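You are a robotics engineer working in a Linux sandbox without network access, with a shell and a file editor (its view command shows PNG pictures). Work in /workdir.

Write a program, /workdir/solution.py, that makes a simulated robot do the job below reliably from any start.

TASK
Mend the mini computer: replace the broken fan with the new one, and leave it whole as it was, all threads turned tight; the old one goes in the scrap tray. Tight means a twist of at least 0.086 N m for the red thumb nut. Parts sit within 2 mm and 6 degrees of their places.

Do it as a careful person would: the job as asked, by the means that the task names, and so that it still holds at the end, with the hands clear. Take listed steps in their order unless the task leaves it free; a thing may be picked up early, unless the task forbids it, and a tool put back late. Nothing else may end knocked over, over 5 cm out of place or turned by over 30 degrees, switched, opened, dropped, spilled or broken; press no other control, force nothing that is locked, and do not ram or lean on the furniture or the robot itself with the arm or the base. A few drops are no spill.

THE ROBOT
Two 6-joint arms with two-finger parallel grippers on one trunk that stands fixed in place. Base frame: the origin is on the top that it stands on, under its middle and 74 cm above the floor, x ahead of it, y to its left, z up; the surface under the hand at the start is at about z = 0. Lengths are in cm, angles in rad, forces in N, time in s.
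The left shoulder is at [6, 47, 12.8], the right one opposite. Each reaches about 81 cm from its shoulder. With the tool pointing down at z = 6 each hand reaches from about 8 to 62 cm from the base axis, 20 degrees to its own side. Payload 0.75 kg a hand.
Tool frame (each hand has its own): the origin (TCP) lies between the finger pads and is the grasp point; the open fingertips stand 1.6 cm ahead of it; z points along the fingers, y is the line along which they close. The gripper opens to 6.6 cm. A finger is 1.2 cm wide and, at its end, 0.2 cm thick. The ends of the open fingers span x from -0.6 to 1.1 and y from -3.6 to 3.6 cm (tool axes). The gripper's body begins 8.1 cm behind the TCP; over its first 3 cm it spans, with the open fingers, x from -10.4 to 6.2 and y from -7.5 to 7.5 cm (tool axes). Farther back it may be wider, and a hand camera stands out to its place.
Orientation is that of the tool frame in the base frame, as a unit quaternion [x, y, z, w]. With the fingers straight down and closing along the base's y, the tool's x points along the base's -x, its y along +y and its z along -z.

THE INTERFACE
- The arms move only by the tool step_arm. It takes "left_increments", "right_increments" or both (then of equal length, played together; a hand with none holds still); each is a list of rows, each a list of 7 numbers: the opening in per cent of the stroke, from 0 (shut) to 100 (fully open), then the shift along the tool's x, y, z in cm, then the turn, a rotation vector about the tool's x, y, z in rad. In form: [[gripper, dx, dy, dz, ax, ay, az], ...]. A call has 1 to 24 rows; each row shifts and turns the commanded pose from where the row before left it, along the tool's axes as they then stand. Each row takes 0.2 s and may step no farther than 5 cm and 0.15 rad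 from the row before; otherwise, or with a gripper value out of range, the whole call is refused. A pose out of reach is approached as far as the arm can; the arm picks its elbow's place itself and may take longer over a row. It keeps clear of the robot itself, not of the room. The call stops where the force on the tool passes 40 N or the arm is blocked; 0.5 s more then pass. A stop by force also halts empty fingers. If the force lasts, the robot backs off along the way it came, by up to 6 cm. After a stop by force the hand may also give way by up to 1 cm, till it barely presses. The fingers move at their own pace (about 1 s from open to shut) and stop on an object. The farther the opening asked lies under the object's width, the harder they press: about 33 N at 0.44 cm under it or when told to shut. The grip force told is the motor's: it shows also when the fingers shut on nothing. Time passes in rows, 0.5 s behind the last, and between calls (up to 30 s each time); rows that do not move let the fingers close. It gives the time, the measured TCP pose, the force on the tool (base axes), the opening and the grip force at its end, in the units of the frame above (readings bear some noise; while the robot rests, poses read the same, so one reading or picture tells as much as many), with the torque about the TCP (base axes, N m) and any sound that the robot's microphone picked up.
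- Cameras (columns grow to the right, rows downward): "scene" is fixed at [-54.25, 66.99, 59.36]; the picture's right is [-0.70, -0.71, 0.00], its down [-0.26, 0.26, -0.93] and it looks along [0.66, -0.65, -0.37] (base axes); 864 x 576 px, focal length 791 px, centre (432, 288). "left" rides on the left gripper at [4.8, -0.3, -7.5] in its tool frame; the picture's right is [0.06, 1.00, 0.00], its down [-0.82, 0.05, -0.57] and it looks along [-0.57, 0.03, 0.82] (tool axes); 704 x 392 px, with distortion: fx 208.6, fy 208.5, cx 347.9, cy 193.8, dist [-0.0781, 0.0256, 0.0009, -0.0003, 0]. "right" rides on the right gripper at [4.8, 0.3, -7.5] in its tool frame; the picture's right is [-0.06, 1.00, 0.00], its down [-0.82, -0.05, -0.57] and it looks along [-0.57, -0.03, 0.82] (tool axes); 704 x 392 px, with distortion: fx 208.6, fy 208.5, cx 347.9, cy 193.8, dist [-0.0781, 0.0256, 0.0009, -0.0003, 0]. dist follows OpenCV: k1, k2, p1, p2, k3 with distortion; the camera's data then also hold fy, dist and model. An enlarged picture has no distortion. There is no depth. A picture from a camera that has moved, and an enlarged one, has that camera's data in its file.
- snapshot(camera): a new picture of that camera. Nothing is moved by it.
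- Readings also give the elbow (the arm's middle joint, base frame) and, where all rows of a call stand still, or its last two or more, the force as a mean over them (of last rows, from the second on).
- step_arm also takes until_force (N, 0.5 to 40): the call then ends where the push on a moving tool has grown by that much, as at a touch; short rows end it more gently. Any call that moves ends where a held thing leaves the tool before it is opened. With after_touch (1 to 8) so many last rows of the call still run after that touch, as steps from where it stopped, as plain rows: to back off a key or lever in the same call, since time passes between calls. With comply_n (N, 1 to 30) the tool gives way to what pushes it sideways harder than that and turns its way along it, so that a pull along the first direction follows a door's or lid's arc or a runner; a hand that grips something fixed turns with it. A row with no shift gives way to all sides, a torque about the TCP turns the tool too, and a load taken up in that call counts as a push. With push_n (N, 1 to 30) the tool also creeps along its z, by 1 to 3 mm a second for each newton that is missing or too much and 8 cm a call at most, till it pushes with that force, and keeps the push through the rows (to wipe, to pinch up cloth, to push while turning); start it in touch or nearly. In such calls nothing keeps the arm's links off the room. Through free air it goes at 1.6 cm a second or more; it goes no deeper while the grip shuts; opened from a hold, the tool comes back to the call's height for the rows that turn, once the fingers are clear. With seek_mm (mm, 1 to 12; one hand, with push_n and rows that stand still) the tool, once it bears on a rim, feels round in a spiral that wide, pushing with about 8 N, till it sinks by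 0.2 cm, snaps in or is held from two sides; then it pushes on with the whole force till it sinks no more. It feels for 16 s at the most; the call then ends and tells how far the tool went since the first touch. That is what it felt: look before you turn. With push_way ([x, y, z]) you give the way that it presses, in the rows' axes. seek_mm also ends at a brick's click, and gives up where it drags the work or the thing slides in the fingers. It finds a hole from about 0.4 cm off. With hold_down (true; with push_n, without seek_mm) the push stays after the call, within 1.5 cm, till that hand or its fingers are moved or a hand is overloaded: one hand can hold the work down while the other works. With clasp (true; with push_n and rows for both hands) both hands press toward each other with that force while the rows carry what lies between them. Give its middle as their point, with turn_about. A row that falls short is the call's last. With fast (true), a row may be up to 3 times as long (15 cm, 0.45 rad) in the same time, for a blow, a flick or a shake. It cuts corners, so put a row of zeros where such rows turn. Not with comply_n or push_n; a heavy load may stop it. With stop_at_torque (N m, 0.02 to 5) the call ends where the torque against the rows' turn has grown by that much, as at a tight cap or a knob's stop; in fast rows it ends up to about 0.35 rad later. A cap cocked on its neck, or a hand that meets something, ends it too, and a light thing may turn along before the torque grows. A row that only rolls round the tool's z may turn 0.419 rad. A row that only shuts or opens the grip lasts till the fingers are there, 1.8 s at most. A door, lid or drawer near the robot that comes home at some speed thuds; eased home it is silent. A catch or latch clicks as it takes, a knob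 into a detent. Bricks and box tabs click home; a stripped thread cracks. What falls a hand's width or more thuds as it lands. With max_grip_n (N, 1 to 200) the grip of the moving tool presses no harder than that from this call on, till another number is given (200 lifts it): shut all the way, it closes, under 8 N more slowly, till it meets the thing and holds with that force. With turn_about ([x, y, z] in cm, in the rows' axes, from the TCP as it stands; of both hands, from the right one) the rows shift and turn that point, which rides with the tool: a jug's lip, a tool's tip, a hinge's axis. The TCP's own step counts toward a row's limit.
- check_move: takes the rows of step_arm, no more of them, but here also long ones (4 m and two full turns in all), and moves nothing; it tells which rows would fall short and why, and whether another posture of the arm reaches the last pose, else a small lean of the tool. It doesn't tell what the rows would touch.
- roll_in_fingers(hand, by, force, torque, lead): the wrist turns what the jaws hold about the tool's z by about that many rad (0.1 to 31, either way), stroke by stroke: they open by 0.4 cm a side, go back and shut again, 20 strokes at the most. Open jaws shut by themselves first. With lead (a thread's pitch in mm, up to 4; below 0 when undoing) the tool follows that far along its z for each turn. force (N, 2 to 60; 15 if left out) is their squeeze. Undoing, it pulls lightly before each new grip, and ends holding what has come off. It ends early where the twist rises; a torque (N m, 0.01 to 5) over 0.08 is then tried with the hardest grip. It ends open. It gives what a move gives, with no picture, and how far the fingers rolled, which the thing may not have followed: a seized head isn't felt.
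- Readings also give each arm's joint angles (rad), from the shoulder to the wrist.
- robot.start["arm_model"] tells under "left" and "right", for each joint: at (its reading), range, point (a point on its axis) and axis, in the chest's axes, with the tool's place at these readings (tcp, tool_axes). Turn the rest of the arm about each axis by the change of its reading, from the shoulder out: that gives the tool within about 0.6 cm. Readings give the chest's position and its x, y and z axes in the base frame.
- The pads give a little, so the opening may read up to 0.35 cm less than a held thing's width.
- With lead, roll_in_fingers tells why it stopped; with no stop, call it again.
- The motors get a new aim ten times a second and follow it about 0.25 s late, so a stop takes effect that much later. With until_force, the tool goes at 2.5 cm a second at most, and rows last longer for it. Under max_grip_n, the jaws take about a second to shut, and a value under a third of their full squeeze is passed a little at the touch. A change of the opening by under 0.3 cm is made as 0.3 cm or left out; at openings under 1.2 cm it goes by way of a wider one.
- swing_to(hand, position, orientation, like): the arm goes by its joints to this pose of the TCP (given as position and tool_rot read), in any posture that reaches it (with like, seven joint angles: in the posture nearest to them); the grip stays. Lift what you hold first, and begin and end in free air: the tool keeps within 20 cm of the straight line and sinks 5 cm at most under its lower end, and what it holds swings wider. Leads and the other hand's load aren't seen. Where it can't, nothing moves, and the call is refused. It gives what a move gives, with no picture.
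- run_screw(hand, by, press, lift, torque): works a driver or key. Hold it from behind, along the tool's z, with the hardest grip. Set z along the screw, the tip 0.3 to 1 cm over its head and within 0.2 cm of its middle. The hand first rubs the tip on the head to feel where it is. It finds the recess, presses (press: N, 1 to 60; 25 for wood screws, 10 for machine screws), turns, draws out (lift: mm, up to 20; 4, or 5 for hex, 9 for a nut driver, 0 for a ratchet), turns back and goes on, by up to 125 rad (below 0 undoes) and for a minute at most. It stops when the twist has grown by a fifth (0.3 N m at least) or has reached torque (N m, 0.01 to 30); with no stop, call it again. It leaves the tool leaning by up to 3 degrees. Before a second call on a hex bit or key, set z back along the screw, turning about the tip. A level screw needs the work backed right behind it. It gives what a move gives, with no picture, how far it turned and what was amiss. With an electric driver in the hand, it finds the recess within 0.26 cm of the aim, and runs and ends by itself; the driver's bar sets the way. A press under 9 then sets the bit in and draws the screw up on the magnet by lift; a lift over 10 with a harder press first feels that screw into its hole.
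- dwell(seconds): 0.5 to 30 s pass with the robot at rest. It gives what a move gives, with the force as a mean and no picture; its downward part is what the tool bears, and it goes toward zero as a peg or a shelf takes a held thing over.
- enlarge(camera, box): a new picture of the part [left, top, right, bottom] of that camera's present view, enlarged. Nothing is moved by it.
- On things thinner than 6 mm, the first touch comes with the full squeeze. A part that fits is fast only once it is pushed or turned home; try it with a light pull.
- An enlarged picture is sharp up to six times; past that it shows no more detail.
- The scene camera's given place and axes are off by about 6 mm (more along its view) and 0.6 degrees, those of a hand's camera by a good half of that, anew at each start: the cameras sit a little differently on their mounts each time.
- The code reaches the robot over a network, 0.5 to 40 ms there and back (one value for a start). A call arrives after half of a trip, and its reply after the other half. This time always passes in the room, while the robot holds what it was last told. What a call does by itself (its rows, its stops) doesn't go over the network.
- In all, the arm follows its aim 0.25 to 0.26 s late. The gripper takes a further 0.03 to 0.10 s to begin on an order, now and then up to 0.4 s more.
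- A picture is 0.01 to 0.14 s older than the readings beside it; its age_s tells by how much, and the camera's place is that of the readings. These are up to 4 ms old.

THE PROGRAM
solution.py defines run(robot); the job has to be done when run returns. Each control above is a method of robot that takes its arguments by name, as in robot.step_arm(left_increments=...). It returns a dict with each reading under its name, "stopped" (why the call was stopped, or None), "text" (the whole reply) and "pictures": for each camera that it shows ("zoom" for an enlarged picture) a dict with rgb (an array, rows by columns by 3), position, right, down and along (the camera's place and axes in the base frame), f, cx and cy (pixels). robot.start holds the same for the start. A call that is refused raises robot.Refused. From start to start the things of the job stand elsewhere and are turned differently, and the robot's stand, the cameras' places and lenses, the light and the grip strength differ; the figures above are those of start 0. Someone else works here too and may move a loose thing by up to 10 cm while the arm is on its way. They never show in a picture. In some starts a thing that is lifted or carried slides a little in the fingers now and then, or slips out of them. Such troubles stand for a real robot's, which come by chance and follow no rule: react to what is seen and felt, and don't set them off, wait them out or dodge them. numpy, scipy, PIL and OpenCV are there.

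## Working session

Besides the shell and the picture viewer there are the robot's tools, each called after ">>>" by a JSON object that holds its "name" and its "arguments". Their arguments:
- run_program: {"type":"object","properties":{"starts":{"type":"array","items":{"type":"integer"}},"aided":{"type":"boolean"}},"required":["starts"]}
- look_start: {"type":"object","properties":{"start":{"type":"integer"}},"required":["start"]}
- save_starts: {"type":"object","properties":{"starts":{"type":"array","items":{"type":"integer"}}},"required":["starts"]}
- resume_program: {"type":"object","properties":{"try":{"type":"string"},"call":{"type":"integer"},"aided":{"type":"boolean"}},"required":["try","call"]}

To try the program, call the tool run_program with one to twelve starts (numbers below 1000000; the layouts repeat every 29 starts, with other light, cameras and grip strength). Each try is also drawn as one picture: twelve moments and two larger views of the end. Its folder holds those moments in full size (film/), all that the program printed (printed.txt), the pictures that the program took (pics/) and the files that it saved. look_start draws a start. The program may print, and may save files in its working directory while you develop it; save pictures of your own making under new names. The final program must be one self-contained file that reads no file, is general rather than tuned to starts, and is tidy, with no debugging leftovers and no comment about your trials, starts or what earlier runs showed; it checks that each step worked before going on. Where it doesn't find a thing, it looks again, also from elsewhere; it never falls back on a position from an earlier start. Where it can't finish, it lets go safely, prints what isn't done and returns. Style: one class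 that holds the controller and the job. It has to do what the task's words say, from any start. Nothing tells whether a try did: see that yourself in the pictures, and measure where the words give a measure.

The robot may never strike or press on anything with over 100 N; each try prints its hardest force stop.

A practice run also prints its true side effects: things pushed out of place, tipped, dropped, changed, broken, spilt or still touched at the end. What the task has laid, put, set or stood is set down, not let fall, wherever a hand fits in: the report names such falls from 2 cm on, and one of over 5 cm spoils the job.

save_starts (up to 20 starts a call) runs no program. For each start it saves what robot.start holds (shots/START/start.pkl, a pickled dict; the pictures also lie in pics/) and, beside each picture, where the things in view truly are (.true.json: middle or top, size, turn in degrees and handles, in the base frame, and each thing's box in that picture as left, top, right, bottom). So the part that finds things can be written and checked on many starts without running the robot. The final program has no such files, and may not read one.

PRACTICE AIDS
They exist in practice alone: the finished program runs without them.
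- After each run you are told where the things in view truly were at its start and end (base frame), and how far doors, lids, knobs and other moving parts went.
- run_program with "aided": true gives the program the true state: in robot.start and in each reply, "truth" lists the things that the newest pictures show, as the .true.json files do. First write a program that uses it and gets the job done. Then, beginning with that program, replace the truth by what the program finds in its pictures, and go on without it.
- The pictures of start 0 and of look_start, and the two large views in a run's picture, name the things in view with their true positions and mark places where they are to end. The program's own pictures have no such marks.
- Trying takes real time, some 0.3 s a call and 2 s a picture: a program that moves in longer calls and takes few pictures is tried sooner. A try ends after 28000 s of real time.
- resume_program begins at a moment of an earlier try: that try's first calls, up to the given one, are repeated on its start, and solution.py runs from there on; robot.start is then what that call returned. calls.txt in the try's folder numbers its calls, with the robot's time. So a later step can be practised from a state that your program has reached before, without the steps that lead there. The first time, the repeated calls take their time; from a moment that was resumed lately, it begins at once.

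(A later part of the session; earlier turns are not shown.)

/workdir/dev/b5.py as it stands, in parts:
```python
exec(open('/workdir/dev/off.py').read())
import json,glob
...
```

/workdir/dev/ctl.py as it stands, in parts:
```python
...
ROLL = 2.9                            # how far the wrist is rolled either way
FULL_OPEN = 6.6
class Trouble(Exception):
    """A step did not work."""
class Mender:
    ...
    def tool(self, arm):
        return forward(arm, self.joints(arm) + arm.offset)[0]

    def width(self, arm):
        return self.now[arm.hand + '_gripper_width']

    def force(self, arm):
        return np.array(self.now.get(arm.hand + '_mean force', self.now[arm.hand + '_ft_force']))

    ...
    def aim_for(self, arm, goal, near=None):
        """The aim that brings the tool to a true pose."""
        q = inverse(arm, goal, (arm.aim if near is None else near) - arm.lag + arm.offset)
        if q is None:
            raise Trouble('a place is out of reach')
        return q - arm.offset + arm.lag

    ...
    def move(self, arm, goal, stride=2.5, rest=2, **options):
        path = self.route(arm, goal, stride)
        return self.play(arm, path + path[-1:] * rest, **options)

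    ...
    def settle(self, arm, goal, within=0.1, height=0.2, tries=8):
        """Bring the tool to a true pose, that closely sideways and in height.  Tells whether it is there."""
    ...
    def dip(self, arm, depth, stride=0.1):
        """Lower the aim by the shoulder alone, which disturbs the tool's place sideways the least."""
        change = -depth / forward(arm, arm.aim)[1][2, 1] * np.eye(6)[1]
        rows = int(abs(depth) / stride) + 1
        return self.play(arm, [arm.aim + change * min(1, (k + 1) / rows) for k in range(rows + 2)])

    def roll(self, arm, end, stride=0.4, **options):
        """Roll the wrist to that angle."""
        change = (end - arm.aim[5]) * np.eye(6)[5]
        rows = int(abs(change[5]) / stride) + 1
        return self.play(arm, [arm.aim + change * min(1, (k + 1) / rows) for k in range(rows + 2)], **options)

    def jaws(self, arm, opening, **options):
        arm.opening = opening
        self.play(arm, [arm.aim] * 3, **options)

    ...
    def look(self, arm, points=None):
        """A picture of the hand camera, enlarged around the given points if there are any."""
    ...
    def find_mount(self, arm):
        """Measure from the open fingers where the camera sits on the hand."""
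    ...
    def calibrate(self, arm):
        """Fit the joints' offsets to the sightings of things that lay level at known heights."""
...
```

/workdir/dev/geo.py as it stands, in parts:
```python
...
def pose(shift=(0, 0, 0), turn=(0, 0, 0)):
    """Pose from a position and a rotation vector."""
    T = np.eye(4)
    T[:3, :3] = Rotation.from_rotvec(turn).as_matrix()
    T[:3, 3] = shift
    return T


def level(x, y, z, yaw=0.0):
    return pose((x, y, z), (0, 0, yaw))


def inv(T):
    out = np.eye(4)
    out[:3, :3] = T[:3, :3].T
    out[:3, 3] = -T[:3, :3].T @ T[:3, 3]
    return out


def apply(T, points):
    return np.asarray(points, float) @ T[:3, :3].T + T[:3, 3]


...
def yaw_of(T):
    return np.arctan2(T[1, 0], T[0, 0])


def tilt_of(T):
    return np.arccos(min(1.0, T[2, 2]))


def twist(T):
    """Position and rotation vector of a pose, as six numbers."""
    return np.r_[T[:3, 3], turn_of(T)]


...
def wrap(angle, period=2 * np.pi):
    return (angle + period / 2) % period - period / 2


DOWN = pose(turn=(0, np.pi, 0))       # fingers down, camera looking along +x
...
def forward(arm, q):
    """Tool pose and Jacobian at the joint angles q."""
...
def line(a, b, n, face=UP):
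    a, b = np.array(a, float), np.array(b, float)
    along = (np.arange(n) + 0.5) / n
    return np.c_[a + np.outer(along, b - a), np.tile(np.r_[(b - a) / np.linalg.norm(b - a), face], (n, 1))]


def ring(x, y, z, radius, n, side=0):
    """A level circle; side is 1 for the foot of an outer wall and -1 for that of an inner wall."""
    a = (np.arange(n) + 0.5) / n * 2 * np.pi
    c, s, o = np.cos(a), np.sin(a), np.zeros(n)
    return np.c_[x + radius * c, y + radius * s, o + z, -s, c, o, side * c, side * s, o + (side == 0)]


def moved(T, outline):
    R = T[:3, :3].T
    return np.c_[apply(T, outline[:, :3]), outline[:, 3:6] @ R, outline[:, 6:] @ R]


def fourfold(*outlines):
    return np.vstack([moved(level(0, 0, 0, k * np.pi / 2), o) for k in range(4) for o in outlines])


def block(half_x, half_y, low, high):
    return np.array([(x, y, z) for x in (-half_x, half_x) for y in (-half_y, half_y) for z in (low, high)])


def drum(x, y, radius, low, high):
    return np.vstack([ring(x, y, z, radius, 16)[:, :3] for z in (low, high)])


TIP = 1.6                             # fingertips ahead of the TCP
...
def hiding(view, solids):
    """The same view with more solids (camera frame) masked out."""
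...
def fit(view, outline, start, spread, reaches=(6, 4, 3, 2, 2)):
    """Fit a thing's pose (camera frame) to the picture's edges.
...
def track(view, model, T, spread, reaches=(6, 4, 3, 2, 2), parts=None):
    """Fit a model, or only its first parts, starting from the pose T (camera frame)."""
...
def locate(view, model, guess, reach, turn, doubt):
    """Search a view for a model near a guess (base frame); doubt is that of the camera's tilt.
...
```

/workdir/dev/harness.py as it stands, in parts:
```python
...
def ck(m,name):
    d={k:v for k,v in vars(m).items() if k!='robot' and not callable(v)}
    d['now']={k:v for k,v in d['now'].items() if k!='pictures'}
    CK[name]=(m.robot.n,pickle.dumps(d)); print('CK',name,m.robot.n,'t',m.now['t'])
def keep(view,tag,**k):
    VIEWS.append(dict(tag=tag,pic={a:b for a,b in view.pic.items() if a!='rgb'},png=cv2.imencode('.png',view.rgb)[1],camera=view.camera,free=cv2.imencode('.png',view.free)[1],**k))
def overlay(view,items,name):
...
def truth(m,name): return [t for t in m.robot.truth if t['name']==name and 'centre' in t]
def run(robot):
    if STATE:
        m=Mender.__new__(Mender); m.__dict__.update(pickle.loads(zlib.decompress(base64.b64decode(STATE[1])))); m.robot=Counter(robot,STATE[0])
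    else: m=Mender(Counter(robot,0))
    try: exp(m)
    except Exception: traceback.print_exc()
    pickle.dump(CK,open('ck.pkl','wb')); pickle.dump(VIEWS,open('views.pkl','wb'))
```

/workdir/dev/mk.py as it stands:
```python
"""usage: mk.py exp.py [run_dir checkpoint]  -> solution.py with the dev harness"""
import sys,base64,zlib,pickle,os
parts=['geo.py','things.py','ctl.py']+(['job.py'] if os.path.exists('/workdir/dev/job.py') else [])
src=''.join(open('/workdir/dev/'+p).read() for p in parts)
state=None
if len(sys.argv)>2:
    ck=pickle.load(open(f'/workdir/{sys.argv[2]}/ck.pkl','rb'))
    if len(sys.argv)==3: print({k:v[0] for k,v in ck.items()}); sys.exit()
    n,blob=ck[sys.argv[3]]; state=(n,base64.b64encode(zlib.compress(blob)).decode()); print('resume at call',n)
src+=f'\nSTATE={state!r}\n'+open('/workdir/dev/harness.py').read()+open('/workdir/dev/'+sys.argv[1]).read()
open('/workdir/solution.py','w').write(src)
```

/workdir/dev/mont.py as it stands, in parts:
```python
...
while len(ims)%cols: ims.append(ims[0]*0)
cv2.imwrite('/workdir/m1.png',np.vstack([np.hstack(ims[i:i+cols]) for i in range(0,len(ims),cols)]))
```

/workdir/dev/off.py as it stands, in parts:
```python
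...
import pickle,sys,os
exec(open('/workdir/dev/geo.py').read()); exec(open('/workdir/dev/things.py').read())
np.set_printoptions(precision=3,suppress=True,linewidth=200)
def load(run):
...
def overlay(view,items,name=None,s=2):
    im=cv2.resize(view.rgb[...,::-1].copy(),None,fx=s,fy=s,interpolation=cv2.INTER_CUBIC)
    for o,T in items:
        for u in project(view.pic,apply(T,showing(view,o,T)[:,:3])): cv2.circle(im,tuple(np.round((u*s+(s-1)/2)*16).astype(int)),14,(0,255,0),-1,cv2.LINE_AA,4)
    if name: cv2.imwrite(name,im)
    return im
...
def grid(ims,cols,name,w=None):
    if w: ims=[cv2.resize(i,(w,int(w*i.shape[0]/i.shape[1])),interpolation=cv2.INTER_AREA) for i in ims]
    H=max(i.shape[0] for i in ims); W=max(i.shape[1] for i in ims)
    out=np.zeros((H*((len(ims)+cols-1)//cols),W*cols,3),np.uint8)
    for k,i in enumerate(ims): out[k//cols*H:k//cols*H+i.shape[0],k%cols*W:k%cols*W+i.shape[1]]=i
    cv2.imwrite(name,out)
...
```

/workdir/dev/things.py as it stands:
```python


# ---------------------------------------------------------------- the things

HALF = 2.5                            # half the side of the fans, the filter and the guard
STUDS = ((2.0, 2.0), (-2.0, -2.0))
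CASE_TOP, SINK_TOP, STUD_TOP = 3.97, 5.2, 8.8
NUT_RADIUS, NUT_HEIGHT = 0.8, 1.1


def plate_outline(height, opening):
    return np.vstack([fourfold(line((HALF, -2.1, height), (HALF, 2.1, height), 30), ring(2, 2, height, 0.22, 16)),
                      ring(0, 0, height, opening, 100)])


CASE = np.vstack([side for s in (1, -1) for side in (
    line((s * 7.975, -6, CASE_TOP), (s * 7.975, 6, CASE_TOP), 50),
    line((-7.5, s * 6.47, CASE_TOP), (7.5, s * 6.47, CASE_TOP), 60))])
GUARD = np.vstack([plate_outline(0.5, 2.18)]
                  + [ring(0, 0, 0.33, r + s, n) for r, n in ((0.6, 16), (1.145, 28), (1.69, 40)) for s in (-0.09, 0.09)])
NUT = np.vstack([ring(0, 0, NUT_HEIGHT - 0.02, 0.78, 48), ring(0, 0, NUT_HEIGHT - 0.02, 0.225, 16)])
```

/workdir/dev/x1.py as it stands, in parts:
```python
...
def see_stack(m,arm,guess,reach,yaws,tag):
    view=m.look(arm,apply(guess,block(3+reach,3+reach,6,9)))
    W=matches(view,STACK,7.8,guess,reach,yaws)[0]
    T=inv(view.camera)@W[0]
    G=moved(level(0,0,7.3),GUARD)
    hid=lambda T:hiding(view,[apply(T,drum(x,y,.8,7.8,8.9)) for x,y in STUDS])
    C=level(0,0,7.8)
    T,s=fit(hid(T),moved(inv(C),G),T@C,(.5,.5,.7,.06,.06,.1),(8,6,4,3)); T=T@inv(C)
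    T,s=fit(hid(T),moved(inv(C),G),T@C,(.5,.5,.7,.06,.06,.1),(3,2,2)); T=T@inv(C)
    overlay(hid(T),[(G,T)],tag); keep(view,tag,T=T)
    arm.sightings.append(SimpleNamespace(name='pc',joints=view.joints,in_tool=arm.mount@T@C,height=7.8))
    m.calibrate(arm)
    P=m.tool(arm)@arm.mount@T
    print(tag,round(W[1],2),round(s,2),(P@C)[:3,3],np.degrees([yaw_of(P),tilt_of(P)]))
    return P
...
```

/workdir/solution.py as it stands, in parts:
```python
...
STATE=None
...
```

>>> {"name": "run_program", "arguments": {"starts": [13], "aided": true}}

```text
start 13: the program ran to its end; ended at 462 s after 140 calls; force stops 0; side effects: none; picture: runs/016_start13/film.png
truly, at the start (base frame, cm): mini computer middle [22.1, 8.7, 4.4], turned -104.0 degrees; new fan middle [18.7, -8.7, 0.8], turned -28.0 degrees; dust filter middle [22.1, 8.7, 7.0], turned -104.0 degrees; finger guard middle [22.1, 8.7, 7.5], turned -104.0 degrees; red thumb nut middle [20.6, 11.2, 8.3], turned -104.0 degrees; red thumb nut middle [23.5, 6.3, 8.3], turned -104.0 degrees; broken fan middle [22.1, 8.7, 5.9], turned -104.0 degrees; scrap tray top [34.9, -15.4, 0.4], turned 165.0 degrees; scrap tray middle [34.9, -15.4, 1.4], turned 165.0 degrees; leaflet middle [55.8, 5.5, 13.3], turned -89.0 degrees
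truly, at the end (base frame, cm): mini computer middle [22.1, 8.7, 4.4], turned -104.0 degrees; new fan middle [18.7, -8.7, 0.8], turned -28.0 degrees; dust filter middle [22.1, 8.7, 7.0], turned -104.0 degrees; finger guard middle [22.1, 8.7, 7.5], turned -104.0 degrees; red thumb nut middle [20.6, 11.2, 8.3], turned -104.0 degrees; red thumb nut middle [23.5, 6.3, 8.8], turned -91.0 degrees; broken fan middle [22.1, 8.7, 6.0], turned -104.0 degrees; scrap tray top [34.9, -15.4, 0.4], turned 165.0 degrees; scrap tray middle [34.9, -15.4, 1.4], turned 165.0 degrees; leaflet middle [55.8, 5.5, 13.3], turned -89.0 degrees
2.53   8.684  7.785] [-105.128    0.58 ] [(7.975, 0.83), (7.786, 0.86)]
  settle 2 [ 0.6  0.3 -0.8 -0.   0.2  0. ]
   shut 1.5 12.9 [ 0.086 -0.187 -0.746]
   rolled 2.9 2.892 1.5 [-0.093 -0.     0.396] [ 0.84 -1.2   3.08] [0.11, -0.03, -0.07]
CK s3 60 t 165.2
s4 0.92 [22.547  8.666  7.829] [-105.176    0.558] [(8.039, 0.78), (7.786, 0.86)]
  settle 8 [-0.2 -1.4 -2.6 -0.1  0.3  0.1]
   shut 1.5 12.7 [-0.446 -0.22  -2.543]
   rolled 2.9 2.894 1.5 [ 0.105 -0.014  0.414] [ 0.28 -0.89  0.97] [-0.02, 0.01, -0.05]
CK s4 73 t 219.1
s5 0.91 [22.542  8.637  7.814] [-105.165    0.644] [(8.112, 0.78), (7.786, 0.84)]
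  settle 7 [-0.1 -0.8  0.6  0.1  0.1 -0.1]
   shut 1.5 12.3 [ 0.113 -0.438  0.469]
   rolled 2.9 2.894 1.5 [-0.405 -0.317  0.507] [ 0.72 -1.03 -1.64] [0.1, 0.05, -0.11]
CK s5 85 t 267.6
s6 0.92 [22.54   8.664  7.809] [-105.139    0.647] [(8.173, 0.77), (7.784, 0.86)]
  settle 8 [ 0.5 -0.4  1.   0.1  0.  -0. ]
   shut 1.5 12.0 [ 0.232 -0.375  0.977]
   rolled 2.9 2.896 1.5 [-0.318 -0.523  0.724] [-0.11  0.1  -0.3 ] [0.02, 0.01, -0.04]
CK s6 98 t 321.4
s7 0.92 [22.546  8.681  7.799] [-105.192    0.696] [(8.157, 0.77), (7.785, 0.84)]
  settle 4 [ 0.2  0.2  0.7  0.1 -0.2 -0.1]
   shut 1.5 13.0 [0.281 0.357 0.645]
   rolled 2.9 2.892 1.5 [ 0.101 -0.004  0.003] [ 1.9  -3.25  1.48] [0.04, 0.07, -0.04]
CK s7 107 t 353.9
s8 0.92 [22.524  8.672  7.822] [-105.043    0.615] [(8.141, 0.77), (7.784, 0.84)]
  settle 5 [ 0.1 -0.7 -1.3  0.1  0.   0.1]
   shut 1.5 12.2 [-0.149 -0.397 -1.426]
   rolled 2.9 2.894 1.5 [-0.113 -0.217  0.225] [-0.35  1.13  0.15] [0.0, -0.06, -0.05]
CK s8 117 t 391.5
s9 0.92 [22.542  8.669  7.803] [-105.081    0.702] [(8.27, 0.77), (7.787, 0.86)]
  settle 1 [ 0.2 -0.2 -0.5  0.  -0.   0.1]
   shut 1.5 15.9 [ 0.495 -0.308 -0.605]
   rolled 2.9 2.892 1.48 [-0.605 -0.258  0.145] [0.27 0.84 0.04] [-0.05, -0.07, -0.04]
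CK s9 123 t 408.2
s10 0.91 [22.555  8.668  7.821] [-105.145    0.623] [(8.286, 0.72), (7.785, 0.89)]
  settle 2 [-0.  -0.6  0.7  0.  -0.2 -0. ]
   shut 1.5 12.6 [ 0.289 -0.157  0.588]
   rolled 2.9 2.898 1.5 [-0.594  0.14  -0.046] [ 1.97 -2.72  1.56] [-0.08, -0.1, -0.07]
CK s10 130 t 429.9
s11 0.93 [22.557  8.669  7.799] [-105.119    0.675] [(8.271, 0.8), (7.787, 0.86)]
  settle 4 [-0.4  0.  -0.3  0.  -0.1 -0. ]
   shut 1.5 12.7 [-0.098 -0.15  -1.14 ]
   rolled 2.9 2.895 1.5 [-0.111 -0.308  0.002] [ 1.08 -1.23  0.2 ] [0.08, 0.02, -0.08]
CK s11 139 t 462.2
end 0.94 [22.538  8.66   7.831] [-105.108    0.649] [(8.143, 0.72), (7.785, 0.89)]
```

```bash
cd /workdir; cat runs/016_start13/printed.txt | head -70
```

```text
mount left [ 5.12 -0.19 -8.  ] [ 0.05 -0.24  0.06] 1.0
calib [ 1.95 -1.18  2.21 -4.34 -3.61  0.36] [0.   0.   0.05 0.   0.11 0.07]
v0 0.96 [22.434  9.501  7.802] [-107.533    0.037] [(7.759, 0.94), (7.776, 0.88)]
calib [ 1.98 -0.46  1.2  -4.36 -3.07  3.14] [0.65 0.09 0.1  0.14 0.18 0.03]
v1 0.96 [22.416  9.211  7.797] [-104.688    0.016] [(7.785, 0.95), (7.793, 0.84)]
calib [ 2.   -0.27  0.92 -4.36 -3.04  3.79] [0.36 0.32 0.14 0.11 0.24 0.44]
v2 0.93 [22.47   9.115  7.792] [-104.074    0.247] [(7.773, 0.89), (7.781, 0.84)]
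calib [ 2.12  0.52 -0.17 -4.37 -2.71  2.9 ] [0.32 0.58 0.21 0.08 0.19 0.4 ]
v3 0.99 [22.532  8.673  7.79 ] [-105.117    0.184] [(7.79, 0.88), (7.793, 0.91)]
calib [ 2.07  0.35  0.07 -4.34 -2.8   2.99] [0.29 0.69 0.11 0.16 0.2  0.41]
v4 0.96 [22.518  8.726  7.801] [-105.059    0.074] [(7.813, 0.92), (7.778, 0.86)]
calib [ 2.09  0.44 -0.05 -4.35 -2.79  2.92] [0.31 0.63 0.22 0.14 0.17 0.46]
v5 0.96 [22.551  8.729  7.822] [-105.077    0.157] [(7.789, 0.88), (7.796, 0.88)]
CK cal 18 t 34.0
  settle 3 [ 0.  -0.6  0.6  0.2  0.1 -0.3]
s0 0.91 [22.576  8.675  7.81 ] [-105.085    0.568] [(7.827, 0.89), (7.774, 0.89)]
  settle 4 [-0.6  0.1  0.1  0.1 -0.3 -0.2]
   shut 1.48 32.4 [ 0.086 -0.001  0.039]
   rolled -2.85 -2.858 1.48 [ 0.009  0.009 -0.023] [-0.01  1.23  0.1 ] [-0.08, -0.02, -0.15]
   rolled -2.8 -2.812 1.48 [ 0.008  0.001 -0.013] [ 1.53 -1.48  0.11] [0.09, -0.03, -0.15]
   rolled -2.7 -2.704 1.48 [-0.001  0.005 -0.003] [ 1.71 -2.21  0.85] [0.13, -0.01, -0.12]
   rolled -2.5 -2.507 1.48 [-0.086  0.206  0.291] [ 1.34 -2.71  1.69] [0.17, -0.02, -0.09]
   rolled -2.0 -2.004 1.48 [-0.072  0.4    0.391] [ 0.37 -0.46  0.55] [0.14, -0.01, -0.07]
   rolled 0 -0.003 1.48 [-0.66   0.756  0.438] [ 0.51 -0.48  2.9 ] [0.07, 0.11, -0.05]
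   rolled 2.9 2.89 1.48 [-0.499 -0.082  0.683] [ 0.21 -0.81  1.68] [-0.04, -0.07, -0.08]
CK s0 38 t 94.6
s1 0.92 [22.548  8.675  7.812] [-105.202    0.666] [(7.847, 0.86), (7.788, 0.89)]
  settle 2 [-0.2  0.2  0.9 -0.1 -0.1  0.2]
   shut 1.5 15.4 [ 0.433 -0.152  0.845]
   rolled 2.9 2.896 1.5 [-0.407 -0.129  0.434] [ 0.73 -1.53  1.09] [-0.03, -0.01, -0.1]
CK s1 45 t 116.4
s2 0.93 [22.544  8.665  7.796] [-105.177    0.649] [(7.911, 0.83), (7.787, 0.86)]
  settle 3 [0.3 0.5 0.1 0.1 0.  0. ]
   shut 1.5 15.6 [ 0.448 -0.076  0.022]
   rolled 2.9 2.892 1.5 [-0.192 -0.065  0.456] [ 1.   -2.86  0.39] [0.05, -0.1, -0.07]
CK s2 53 t 143.6
s3 0.92 [22.53   8.684  7.785] [-105.128    0.58 ] [(7.975, 0.83), (7.786, 0.86)]
  settle 2 [ 0.6  0.3 -0.8 -0.   0.2  0. ]
   shut 1.5 12.9 [ 0.086 -0.187 -0.746]
   rolled 2.9 2.892 1.5 [-0.093 -0.     0.396] [ 0.84 -1.2   3.08] [0.11, -0.03, -0.07]
CK s3 60 t 165.2
s4 0.92 [22.547  8.666  7.829] [-105.176    0.558] [(8.039, 0.78), (7.786, 0.86)]
  settle 8 [-0.2 -1.4 -2.6 -0.1  0.3  0.1]
   shut 1.5 12.7 [-0.446 -0.22  -2.543]
   rolled 2.9 2.894 1.5 [ 0.105 -0.014  0.414] [ 0.28 -0.89  0.97] [-0.02, 0.01, -0.05]
CK s4 73 t 219.1
s5 0.91 [22.542  8.637  7.814] [-105.165    0.644] [(8.112, 0.78), (7.786, 0.84)]
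  settle 7 [-0.1 -0.8  0.6  0.1  0.1 -0.1]
   shut 1.5 12.3 [ 0.113 -0.438  0.469]
   rolled 2.9 2.894 1.5 [-0.405 -0.317  0.507] [ 0.72 -1.03 -1.64] [0.1, 0.05, -0.11]
CK s5 85 t 267.6
s6 0.92 [22.54   8.664  7.809] [-105.139    0.647] [(8.173, 0.77), (7.784, 0.86)]
  settle 8 [ 0.5 -0.4  1.   0.1  0.  -0. ]
   shut 1.5 12.0 [ 0.232 -0.375  0.977]
   rolled 2.9 2.896 1.5 [-0.318 -0.523  0.724] [-0.11  0.1  -0.3 ] [0.02, 0.01, -0.04]
CK s6 98 t 321.4
s7 0.92 [22.546  8.681  7.799] [-105.192    0.696] [(8.157, 0.77), (7.785, 0.84)]
  settle 4 [ 0.2  0.2  0.7  0.1 -0.2 -0.1]
   shut 1.5 13.0 [0.281 0.357 0.645]
   rolled 2.9 2.892 1.5 [ 0.101 -0.004  0.003] [ 1.9  -3.25  1.48] [0.04, 0.07, -0.04]
CK s7 107 t 353.9
s8 0.92 [22.524  8.672  7.822] [-105.043    0.615] [(8.141, 0.77), (7.784, 0.84)]
  settle 5 [ 0.1 -0.7 -1.3  0.1  0.   0.1]
   shut 1.5 12.2 [-0.149 -0.397 -1.426]
   rolled 2.9 2.894 1.5 [-0.113 -0.217  0.225] [-0.35  1.13  0.15] [0.0, -0.06, -0.05]
CK s8 117 t 391.5
s9 0.92 [22.542  8.669  7.803] [-105.081    0.702] [(8.27, 0.77), (7.787, 0.86)]
  settle 1 [ 0.2 -0.2 -0.5  0.  -0.   0.1]
   shut 1.5 15.9 [ 0.495 -0.308 -0.605]
   rolled 2.9 2.892 1.48 [-0.605 -0.258  0.145] [0.27 0.84 0.04] [-0.05, -0.07, -0.04]
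```

```bash
cd /workdir; cat > dev/v.py <<'EOF'
exec(open('/workdir/dev/off.py').read())
V=load(sys.argv[1])
if len(sys.argv)==2: print(list(V)); sys.exit()
ims=[]
for k in sys.argv[4:]:
    im=overlay(V[k],getattr(V[k],'items',[]) if os.environ.get('O') else []); cv2.putText(im,k,(8,40),0,1.3,(0,255,255),2); ims.append(im)
grid(ims,int(sys.argv[2]),'/workdir/m1.png',int(sys.argv[3]))
EOF
python3 dev/v.py 016_start13 2 800 s1 s6 s9 end
```

```text
(no output)
```

View /workdir/m1.png

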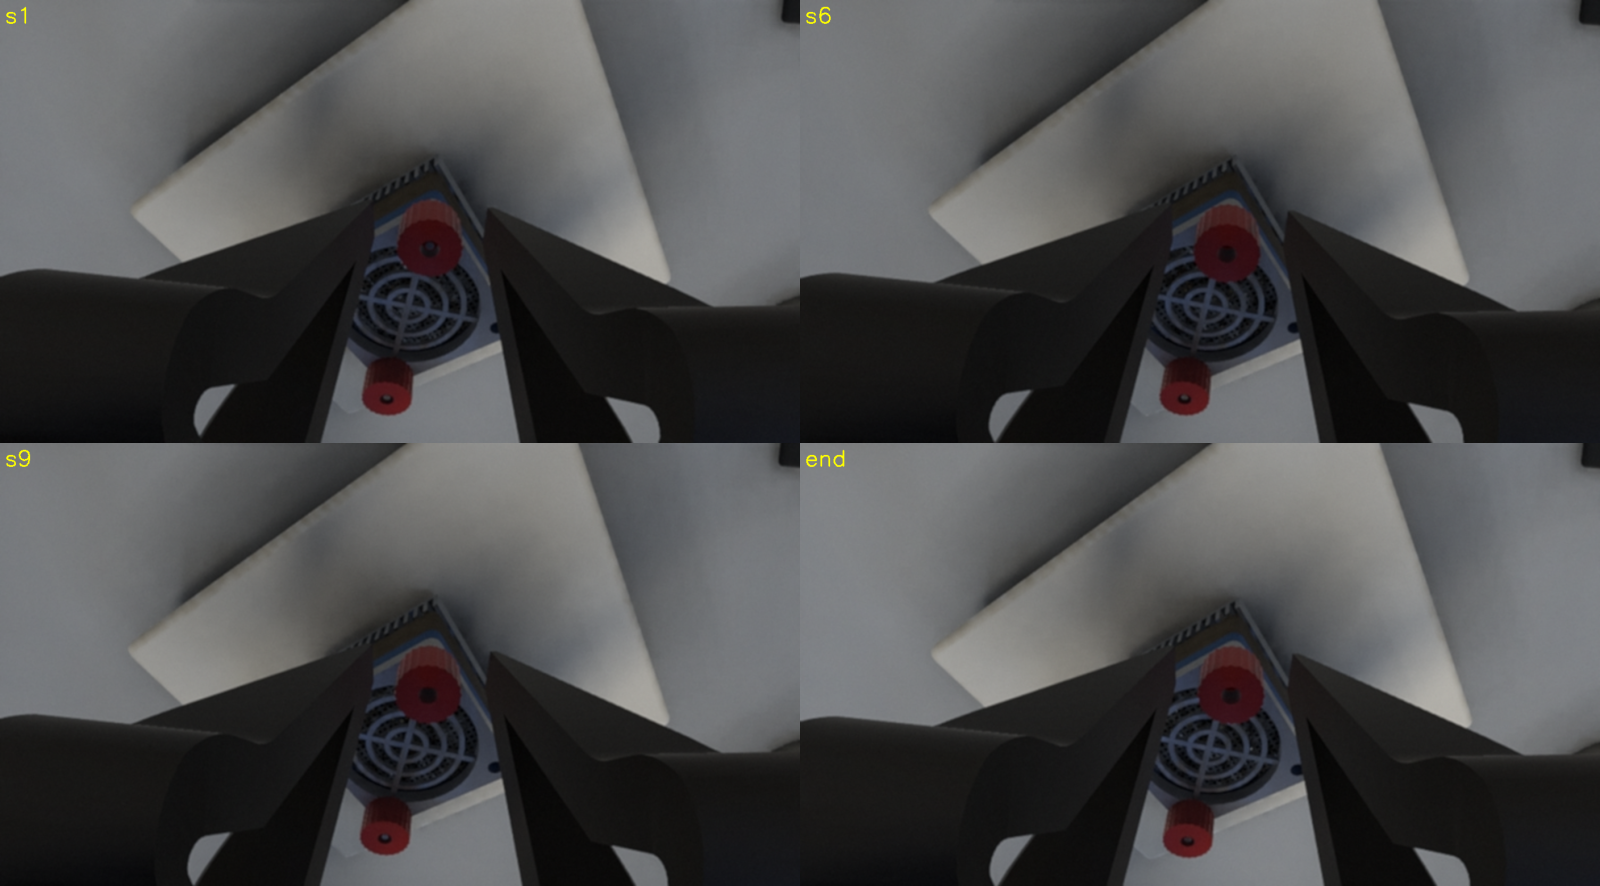

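```bash
cd /workdir; cat >> dev/things.py <<'EOF'
PLAIN = lambda h: fourfold(line((HALF, -2.1, h), (HALF, 2.1, h), 30), ring(2, 2, h, 0.22, 16))
FILTER, OLD_FAN, NEW_FAN = PLAIN(0.6), PLAIN(1.5), PLAIN(1.5)


def plate(name, outline, height, bite):
    """bite is how far the fingertips reach down past the top when they take it."""
    return SimpleNamespace(name=name, parts=[(outline, [])], height=height, bite=bite, width=2 * HALF,
                           solid=block(HALF, HALF, 0, height), stud=None, pose=None)


def thumb_nut(stud):
    return SimpleNamespace(name='thumb nut', parts=[(NUT, [])], height=NUT_HEIGHT, bite=0.72, width=2 * NUT_RADIUS,
                           solid=drum(0, 0, NUT_RADIUS, 0, NUT_HEIGHT), stud=stud, pose=None, rise=0.0)
EOF
cat > dev/job.py <<'EOF'

    # ------------------------------------------------------------ the computer
    def setup(self):
        self.old_fan = plate('broken fan', OLD_FAN, 1.5, 0.9)
        self.new_fan = plate('new fan', NEW_FAN, 1.5, 0.9)
        self.filter = plate('dust filter', FILTER, 0.6, 0.38)
        self.guard = plate('finger guard', GUARD, 0.5, 0.32)
        self.nuts = [thumb_nut(stud) for stud in STUDS]
        self.stack = [self.old_fan, self.filter, self.guard, *self.nuts]     # what is on the studs

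    def seat(self, thing):
        """Where a thing sits, or is to sit next, in the computer's frame."""
        below = self.stack[:self.stack.index(thing)] if thing in self.stack else self.stack
        height = SINK_TOP + sum(other.height for other in below if other.stud is None)
        return level(0, 0, height) if thing.stud is None else level(*thing.stud, height + thing.rise)

    def computer(self):
        """The model of the computer with all that is on it now."""
        plates = [thing for thing in self.stack if thing.stud is None]
        top = SINK_TOP + sum(thing.height for thing in plates)
        tall = [drum(x, y, 0.22, top, STUD_TOP) for x, y in STUDS]
        tall += [apply(self.seat(nut), nut.solid) for nut in self.stack if nut.stud]
        case = (CASE, tall + [block(2.85, 2.85, CASE_TOP, top)])
        if not plates:
            return SimpleNamespace(height=CASE_TOP, parts=[case])
        return SimpleNamespace(height=top, parts=[(moved(self.seat(plates[-1]), plates[-1].parts[0][0]), tall), case])

    def past_load(self, arm, view):
        return hiding(view, [apply(inv(arm.mount) @ arm.hold, arm.held.solid)]) if arm.held else view

    def see_computer(self, arm, reach=0.6, turn=0.0, note=False):
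        view = self.look(arm, apply(self.pc, np.vstack([block(3 + reach, 3 + reach, 6, 9), block(5, 5, 4, 4)])))
        model, bare = self.computer(), self.past_load(arm, view)
        T, share = track(bare, model, inv(view.camera) @ self.pc, (0.3, 0.3, 0.3, arm.doubt, arm.doubt, 0.05), (8, 5, 3, 2, 2))
        if share < 0.8:
            print('  tracking', share)
            T, share = locate(bare, model, self.pc, reach, turn, arm.doubt)
        keep(bare, 'pc', T=T, items=[(p, T) for p, _ in model.parts] if T is not None else [])
        if share < 0.6:
            raise Trouble('the computer is not to be seen')
        if note:
            arm.sightings.append(SimpleNamespace(group=self.epoch, joints=view.joints, height=model.height, noise=1,
                                                 in_tool=arm.mount @ T @ level(0, 0, model.height)))
            self.calibrate(arm)
        self.pc = self.tool(arm) @ arm.mount @ T
        print(' pc', len(VIEWS) - 1, round(share, 2), apply(self.pc, (0, 0, 7.8)), np.degrees([yaw_of(self.pc), tilt_of(self.pc)]))
        view.computer = T
        return view

    def see_load(self, arm, view=None):
        """Measure how the held thing lies in the fingers."""
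        thing = arm.held
        view = view or self.look(arm, apply(self.tool(arm) @ arm.hold, thing.solid * 1.3))
        T, share = track(view, thing, inv(arm.mount) @ arm.hold, (0.2, 0.1, 0.2, 0.05, 0.05, 0.02), (8, 6, 4, 3, 2, 2))
        keep(view, 'load', T=T, items=[(thing.parts[0][0], T)])
        print(' load', len(VIEWS) - 1, round(share, 2), twist(inv(arm.hold) @ arm.mount @ T) * [10, 10, 10, 57, 57, 57])
        arm.hold = arm.mount @ T

    def see_loose(self, arm, thing, reach=1.5):
        view = self.look(arm, apply(thing.pose, block(thing.width / 2 + reach + 0.5, thing.width / 2 + reach + 0.5, 0, thing.height)))
        T, share = locate(view, thing, thing.pose, reach, 0.15 if thing.stud is None else 0, 0.003)
        keep(view, 'loose', T=T, items=[(thing.parts[0][0], T)] if T is not None else [])
        if share < 0.6:
            raise Trouble(f'the {thing.name} is not to be seen')
        print(' loose', len(VIEWS) - 1, round(share, 2), twist(inv(thing.pose) @ view.camera @ T) * [10, 10, 10, 57, 57, 57])
        thing.pose = view.camera @ T

    # ------------------------------------------------------------ handling
    def grip_on(self, thing, yaw, ahead=0.37):
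        """The tool's pose in the frame of a thing that it takes."""
        return level(0, 0, thing.height - thing.bite + TIP, yaw) @ DOWN @ pose((-ahead, 0, 0))

    def facing(self, arm, place, period=0.0):
        """The yaw in the frame place at which the hand looks away from its shoulder."""
        out = place[:2, 3] - arm.points[0, :2]
        yaw = wrap(np.arctan2(out[1], out[0]) - yaw_of(place))
        return period * np.round(yaw / period) if period else yaw

    def rise(self, arm, height, stride=1.0):
        here = forward(arm, arm.aim - arm.lag + arm.offset)[0]
        self.move(arm, level(0, 0, height - here[2, 3]) @ here, stride)

    def travel(self, arm, goal, height=13.0):
        """Go to a pose by way of a height that clears the things on the table."""
        if self.tool(arm)[2, 3] < height - 0.7:
            self.rise(arm, height)
        self.move(arm, level(0, 0, max(0.0, height - goal[2, 3])) @ goal)
        if goal[2, 3] < height:
            self.move(arm, goal, 1.0)

    def close_on(self, arm, thing, place, force=20):
        before = self.tool(arm)
        self.jaws(arm, 0, max_grip_n=force)
        print('  shut', self.width(arm), self.now[arm.hand + '_finger_force'], (inv(before) @ self.tool(arm))[:3, 3] * 10)
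        if abs(self.width(arm) - thing.width + 0.1) > 0.3:
            raise Trouble(f'the fingers missed the {thing.name}')
        arm.held, arm.hold = thing, inv(before) @ place
        arm.hold[1, 3] = 0

    def let_go(self, arm):
        thing, arm.held = arm.held, None
        thing.pose = self.tool(arm) @ arm.hold
        self.jaws(arm, min(thing.width + 1.2, FULL_OPEN))

    def set_down(self, arm, place):
        goal = place @ inv(arm.hold)
        self.travel(arm, level(0, 0, 1.2) @ goal)
        self.settle(arm, level(0, 0, 0.8) @ goal, 0.3, 0.3)
        self.move(arm, level(0, 0, -0.9) @ goal, 0.15)
        print('  down', (self.tool(arm) @ arm.hold)[:3, 3], self.force(arm))
        self.let_go(arm)
        self.rise(arm, 5)

    def pick_up(self, arm, thing):
        grip = self.grip_on(thing, self.facing(arm, thing.pose, 0 if thing.stud else np.pi / 2))
        self.jaws(arm, min(thing.width + 1.6, FULL_OPEN))
        self.travel(arm, level(0, 0, 3.5) @ thing.pose @ grip)
        self.see_loose(arm, thing)
        self.settle(arm, level(0, 0, 1.5) @ thing.pose @ grip, 0.3, 0.3)
        self.see_loose(arm, thing, 0.5)
        self.settle(arm, thing.pose @ grip, 0.15, 0.1, 16)
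        self.close_on(arm, thing, thing.pose)
        self.rise(arm, 5)
        self.see_load(arm)

    def lift_off(self, arm, thing):
        """Draw the top plate off the studs."""
        grip = self.seat(thing) @ self.grip_on(thing, self.facing(arm, self.pc, np.pi / 2))
        self.jaws(arm, FULL_OPEN)
        self.travel(arm, level(0, 0, 3.5) @ self.pc @ grip)
        self.see_computer(arm, 1.5, 0.1)
        self.move(arm, self.pc @ grip, 0.5)
        self.settle(arm, self.pc @ grip, 0.2, 0.2)
        self.see_computer(arm)
        self.settle(arm, self.pc @ grip, 0.1, 0.07, 20)
        self.close_on(arm, thing, self.pc @ self.seat(thing))
        self.stack.remove(thing)
        clear = STUD_TOP + 1.5 - self.seat(thing)[2, 3]
        self.move(arm, self.pc @ level(0, 0, clear) @ grip, 0.2)
        print('  lifted', twist(inv(self.pc @ level(0, 0, clear) @ grip) @ self.tool(arm)), self.force(arm))
        self.see_load(arm)

    def put_on(self, arm, thing):
        """Slide the held plate or nut onto the studs."""
        seat = self.seat(thing)
        low = seat[2, 3]
        if thing.stud:
            seat = seat @ level(0, 0, 0, wrap(self.facing(arm, self.pc) + yaw_of(arm.hold @ pose()) * 0 - yaw_of(inv(arm.hold) @ DOWN)))
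        def tool_at(height):
            return self.pc @ level(0, 0, height - low) @ seat @ inv(arm.hold)
        self.travel(arm, tool_at(STUD_TOP + 2.5) @ pose((-3.5, 0, 0)))
        self.see_load(arm, self.see_computer(arm, 1.5, 0.1))
        for attempt in range(5):
            self.move(arm, tool_at(STUD_TOP + 1.0), 0.7)
            self.settle(arm, tool_at(STUD_TOP + 0.6), 0.15, 0.25)
            self.see_load(arm, self.see_computer(arm))
            q = self.aim_for(arm, tool_at(STUD_TOP)) - arm.lag + arm.offset
            q[1] += 0.45 / forward(arm, q)[1][2, 1]
            self.settle(arm, forward(arm, q)[0], 0.06, 0.2, 20)
            self.dip(arm, 1.6)
            at = inv(self.pc @ level(0, 0, -low) @ seat) @ self.tool(arm) @ arm.hold
            print('  dipped', twist(at) * [10, 10, 1, 57, 57, 57], self.force(arm))
            if at[2, 3] < STUD_TOP - 0.35:
                break
        else:
            raise Trouble(f'the {thing.name} does not go onto the studs')
        self.move(arm, tool_at(low - 0.6), 0.2)
        at = inv(self.pc @ level(0, 0, -low) @ seat) @ self.tool(arm) @ arm.hold
        print('  seated', low, twist(at) * [10, 10, 1, 57, 57, 57], self.force(arm))
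        self.let_go(arm)
        self.stack.append(thing)

    # ------------------------------------------------------------ the nuts
    def see_nut(self, arm, nut):
        """Measure how far a nut on its stud stands above the guard."""
        view = self.see_computer(arm)
        T, share = fit(view, NUT, view.computer @ self.seat(nut), (0.01, 0.01, 0.3, 0.002, 0.002, 0.002), (6, 4, 3, 2))
        nut.rise += (inv(view.computer @ self.seat(nut)) @ T)[2, 3]
        print('  nut', round(nut.rise, 3), round(share, 2))

    def over_nut(self, arm, nut, roll, above=0.0):
        goal = self.pc @ level(0, 0, above) @ self.seat(nut) @ self.grip_on(nut, 0, 0)
        return goal @ pose(turn=(0, 0, self.aim_for(arm, goal)[5] - roll))

    def take_nut(self, arm, nut, roll, force):
        """Grip a nut on its stud in line with the wrist, which is rolled to that angle."""
        self.roll(arm, roll)
        self.see_nut(arm, nut)
        goal = self.over_nut(arm, nut, roll)
        miss = twist(inv(goal) @ self.tool(arm))
        if np.hypot(*miss[:2]) > 0.09 or abs(miss[2]) > 0.18:
            self.settle(arm, goal, 0.1, 0.18)
        self.close_on(arm, nut, self.pc @ self.seat(nut), force)
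        arm.held = None

    def unscrew(self, arm, nut):
        self.jaws(arm, 2.8)
        self.travel(arm, self.over_nut(arm, nut, 0, 2.5))
        self.see_computer(arm, 1.5, 0.1)
        self.settle(arm, self.over_nut(arm, nut, 0, 1.2), 0.25, 0.3)
        for stroke in range(14):
            self.take_nut(arm, nut, -ROLL, 200 if stroke == 0 else 15)
            self.roll(arm, ROLL)
            if nut.rise > 0.33:
                before = self.tool(arm)
                self.dip(arm, -1.6)
                print('  pull', (self.tool(arm) - before)[:3, 3], self.force(arm))
                if self.tool(arm)[2, 3] > before[2, 3] + 0.6:
                    arm.held = nut
                    self.stack.remove(nut)
                    self.rise(arm, 13)
                    self.see_load(arm)
                    return
                self.dip(arm, 1.6)
            self.jaws(arm, 2.8)
        raise Trouble('a thumb nut does not come off')
EOF
python3 - <<'EOF'
s=open('/workdir/dev/harness.py').read()
s=s.replace("VIEWS.append(dict(tag=tag,","VIEWS.append(dict(tag=str(len(VIEWS)),kind=tag,")
open('/workdir/dev/harness.py','w').write(s)
s=open('/workdir/dev/job.py').read()
s=s.replace("wrap(self.facing(arm, self.pc) + yaw_of(arm.hold @ pose()) * 0 - yaw_of(inv(arm.hold) @ DOWN))","self.facing(arm, self.pc) - yaw_of(inv(arm.hold) @ DOWN)")
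open('/workdir/dev/job.py','w').write(s)
s=open('/workdir/dev/things.py').read()
s=s.replace("SimpleNamespace(name=","Thing(name=").replace("def plate(name","class Thing(SimpleNamespace):\n    __eq__=object.__eq__\n    __hash__=object.__hash__\n\n\ndef plate(name")
open('/workdir/dev/things.py','w').write(s)
s=open('/workdir/dev/harness.py').read()
s=s.replace("pickle.dumps(d)","dumps(d)").replace("pickle.loads(zlib.decompress(base64.b64decode(STATE[1])))","loads(zlib.decompress(base64.b64decode(STATE[1])))")
s=s.replace("CK={};","""import sys,types
_mod=types.ModuleType('things'); _mod.Thing=Thing; Thing.__module__='things'; sys.modules['things']=_mod
dumps,loads=pickle.dumps,pickle.loads
CK={};""")
open('/workdir/dev/harness.py','w').write(s)
EOF
cat > dev/x6.py <<'EOF'
def prep(m):
    L,R=m.left,m.right
    m.setup()
    t=truth(m,'mini computer')[0]; m.pc=P=level(*t['centre'][:2],0,np.radians(t['yaw']))
    m.move(R,level(28,-40,28)@DOWN)
    m.move(L,level(*P[:2,3],19)@DOWN,rest=3)
    m.find_mount(L)
    m.see_computer(L,3,.15,True); L.doubt=.02
    for i,(x,y,z,a) in enumerate([(0,0,15,0),(2,4,16,-.8),(2,-4,16,.8),(0,0,11.5,1.5),(0,0,11.5,-2)]):
        m.move(L,level(m.pc[0,3]+x,m.pc[1,3]+y,z,a)@DOWN,rest=3)
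        m.see_computer(L,1.2,.07,True)
    L.doubt=.01
def aside(m,thing,x,y):
    L=m.left
    yaw=yaw_of(m.tool(L)@L.hold)
    if thing.stud: yaw=m.facing(L,level(x,y,0))-yaw_of(inv(L.hold)@DOWN)
    m.set_down(L,level(x,y,0,yaw))
def tour(m,c,z):
    L=m.left
    for x,y,dz,a in[(3,0,4,0),(0,0,3,0),(0,0,3,-1.6),(0,0,3,-3.1),(-3,0,3,0)]:
        m.move(L,level(c[0],c[1],z+dz,a)@level(x,y,0)@DOWN,rest=3)
        if z>8: m.see_computer(L); keep(m.look(L,apply(m.pc,block(3,3,5,9))),'tour',T=inv(m.tool(L)@L.mount)@m.pc)
def steps(m):
    L=m.left
    yield 'cal',lambda:prep(m)
    yield 'n0',lambda:m.unscrew(L,m.nuts[0])
    yield 'n0a',lambda:aside(m,m.nuts[0],10,18)
    yield 'n1',lambda:m.unscrew(L,m.nuts[1])
    yield 'n1a',lambda:aside(m,m.nuts[1],10,24)
    yield 'g',lambda:m.lift_off(L,m.guard)
    yield 'ga',lambda:(aside(m,m.guard,22,26),m.rise(L,13),tour(m,m.pc[:2,3],9))
    yield 'f',lambda:m.lift_off(L,m.filter)
    yield 'fa',lambda:(aside(m,m.filter,32,24),m.rise(L,13),tour(m,m.pc[:2,3],9))
    yield 'o',lambda:m.lift_off(L,m.old_fan)
    yield 'oa',lambda:(aside(m,m.old_fan,30,34),m.rise(L,13),tour(m,m.pc[:2,3],9))
def exp(m):
    if not STATE: m.done=[]
    for name,f in steps(m):
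        if name not in m.done:
            print('==',name); f(); m.done.append(name); ck(m,name)
EOF
python3 dev/mk.py x6.py
```

```text
(no output)
```

>>> {"name": "run_program", "arguments": {"starts": [13], "aided": true}}

```text
start 13: the program ran to its end; ended at 581 s after 245 calls; force stops 10, the hardest at 58 N; side effects: none; picture: runs/017_start13/film.png
truly, at the start (base frame, cm): mini computer middle [22.1, 8.7, 4.4], turned -104.0 degrees; new fan middle [18.7, -8.7, 0.8], turned -28.0 degrees; dust filter middle [22.1, 8.7, 7.0], turned -104.0 degrees; finger guard middle [22.1, 8.7, 7.5], turned -104.0 degrees; red thumb nut middle [20.6, 11.2, 8.3], turned -104.0 degrees; red thumb nut middle [23.5, 6.3, 8.3], turned -104.0 degrees; broken fan middle [22.1, 8.7, 5.9], turned -104.0 degrees; scrap tray top [34.9, -15.4, 0.4], turned 165.0 degrees; scrap tray middle [34.9, -15.4, 1.4], turned 165.0 degrees; leaflet middle [55.8, 5.5, 13.3], turned -89.0 degrees
truly, at the end (base frame, cm): mini computer middle [29.0, 33.8, 4.7], turned -102.0 degrees; new fan middle [18.7, -8.7, 0.8], turned -28.0 degrees; dust filter middle [31.9, 23.0, 0.3], turned -104.0 degrees; finger guard middle [21.6, 25.5, 0.3], turned -104.0 degrees; red thumb nut middle [9.5, 23.5, 0.6], turned -125.0 degrees; red thumb nut middle [9.6, 17.6, 0.6], turned -126.0 degrees; broken fan middle [29.1, 33.8, 6.3], turned -102.0 degrees; scrap tray top [34.9, -15.4, 0.4], turned 165.0 degrees; scrap tray middle [34.9, -15.4, 1.4], turned 165.0 degrees; leaflet middle [55.8, 5.5, 13.3], turned -89.0 degrees
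it at 50 N (the readings are from after the stop); the commanded pose is now the measured one []
CUT stopped in row 4 (left hand): the force on the tool passed its limit at 50 N (the readings are from after the stop); the commanded pose is now the measured one []
CUT stopped in row 4 (left hand): the force on the tool passed its limit at 52 N (the readings are from after the stop); the commanded pose is now the measured one []
CUT stopped in row 4 (left hand): the force on the tool passed its limit at 56 N (the readings are from after the stop); the commanded pose is now the measured one []
CUT stopped in row 4 (left hand): the force on the tool passed its limit at 53 N (the readings are from after the stop); the commanded pose is now the measured one []
CUT stopped in row 4 (left hand): the force on the tool passed its limit at 55 N (the readings are from after the stop); the commanded pose is now the measured one []
CUT stopped in row 5 (left hand): the force on the tool passed its limit at 49 N (the readings are from after the stop); the commanded pose is now the measured one []
CUT stopped in row 4 (left hand): the force on the tool passed its limit at 58 N (the readings are from after the stop); the commanded pose is now the measured one []
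CUT stopped in row 4 (left hand): the force on the tool passed its limit at 57 N (the readings are from after the stop); the commanded pose is now the measured one []
  settle 8 [  1.8  -0.8 -40.9  -1.4  -1.   -1.2]
CUT stopped in row 11 (left hand): the force on the tool passed its limit at 44 N (the readings are from after the stop); the commanded pose is now the measured one []
  down [29.96  33.635  4.889] [ 0.4 -0.9  3.4]
  tracking 0.040983606557377046
Traceback (most recent call last):
  File "solution.py", line 789, in run
    try: exp(m)
         ~~~^^^
  File "solution.py", line 831, in exp
    print('==',name); f(); m.done.append(name); ck(m,name)
                      ~^^
  File "solution.py", line 826, in <lambda>
    yield 'oa',lambda:(aside(m,m.old_fan,30,34),m.rise(L,13),tour(m,m.pc[:2,3],9))
                                                             ~~~~^^^^^^^^^^^^^^^^
  File "solution.py", line 813, in tour
    if z>8: m.see_computer(L); keep(m.look(L,apply(m.pc,block(3,3,5,9))),'tour',T=inv(m.tool(L)@L.mount)@m.pc)
            ~~~~~~~~~~~~~~^^^
  File "solution.py", line 576, in see_computer
    raise Trouble('the computer is not to be seen')
<run_path>.Trouble: the computer is not to be seen
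```

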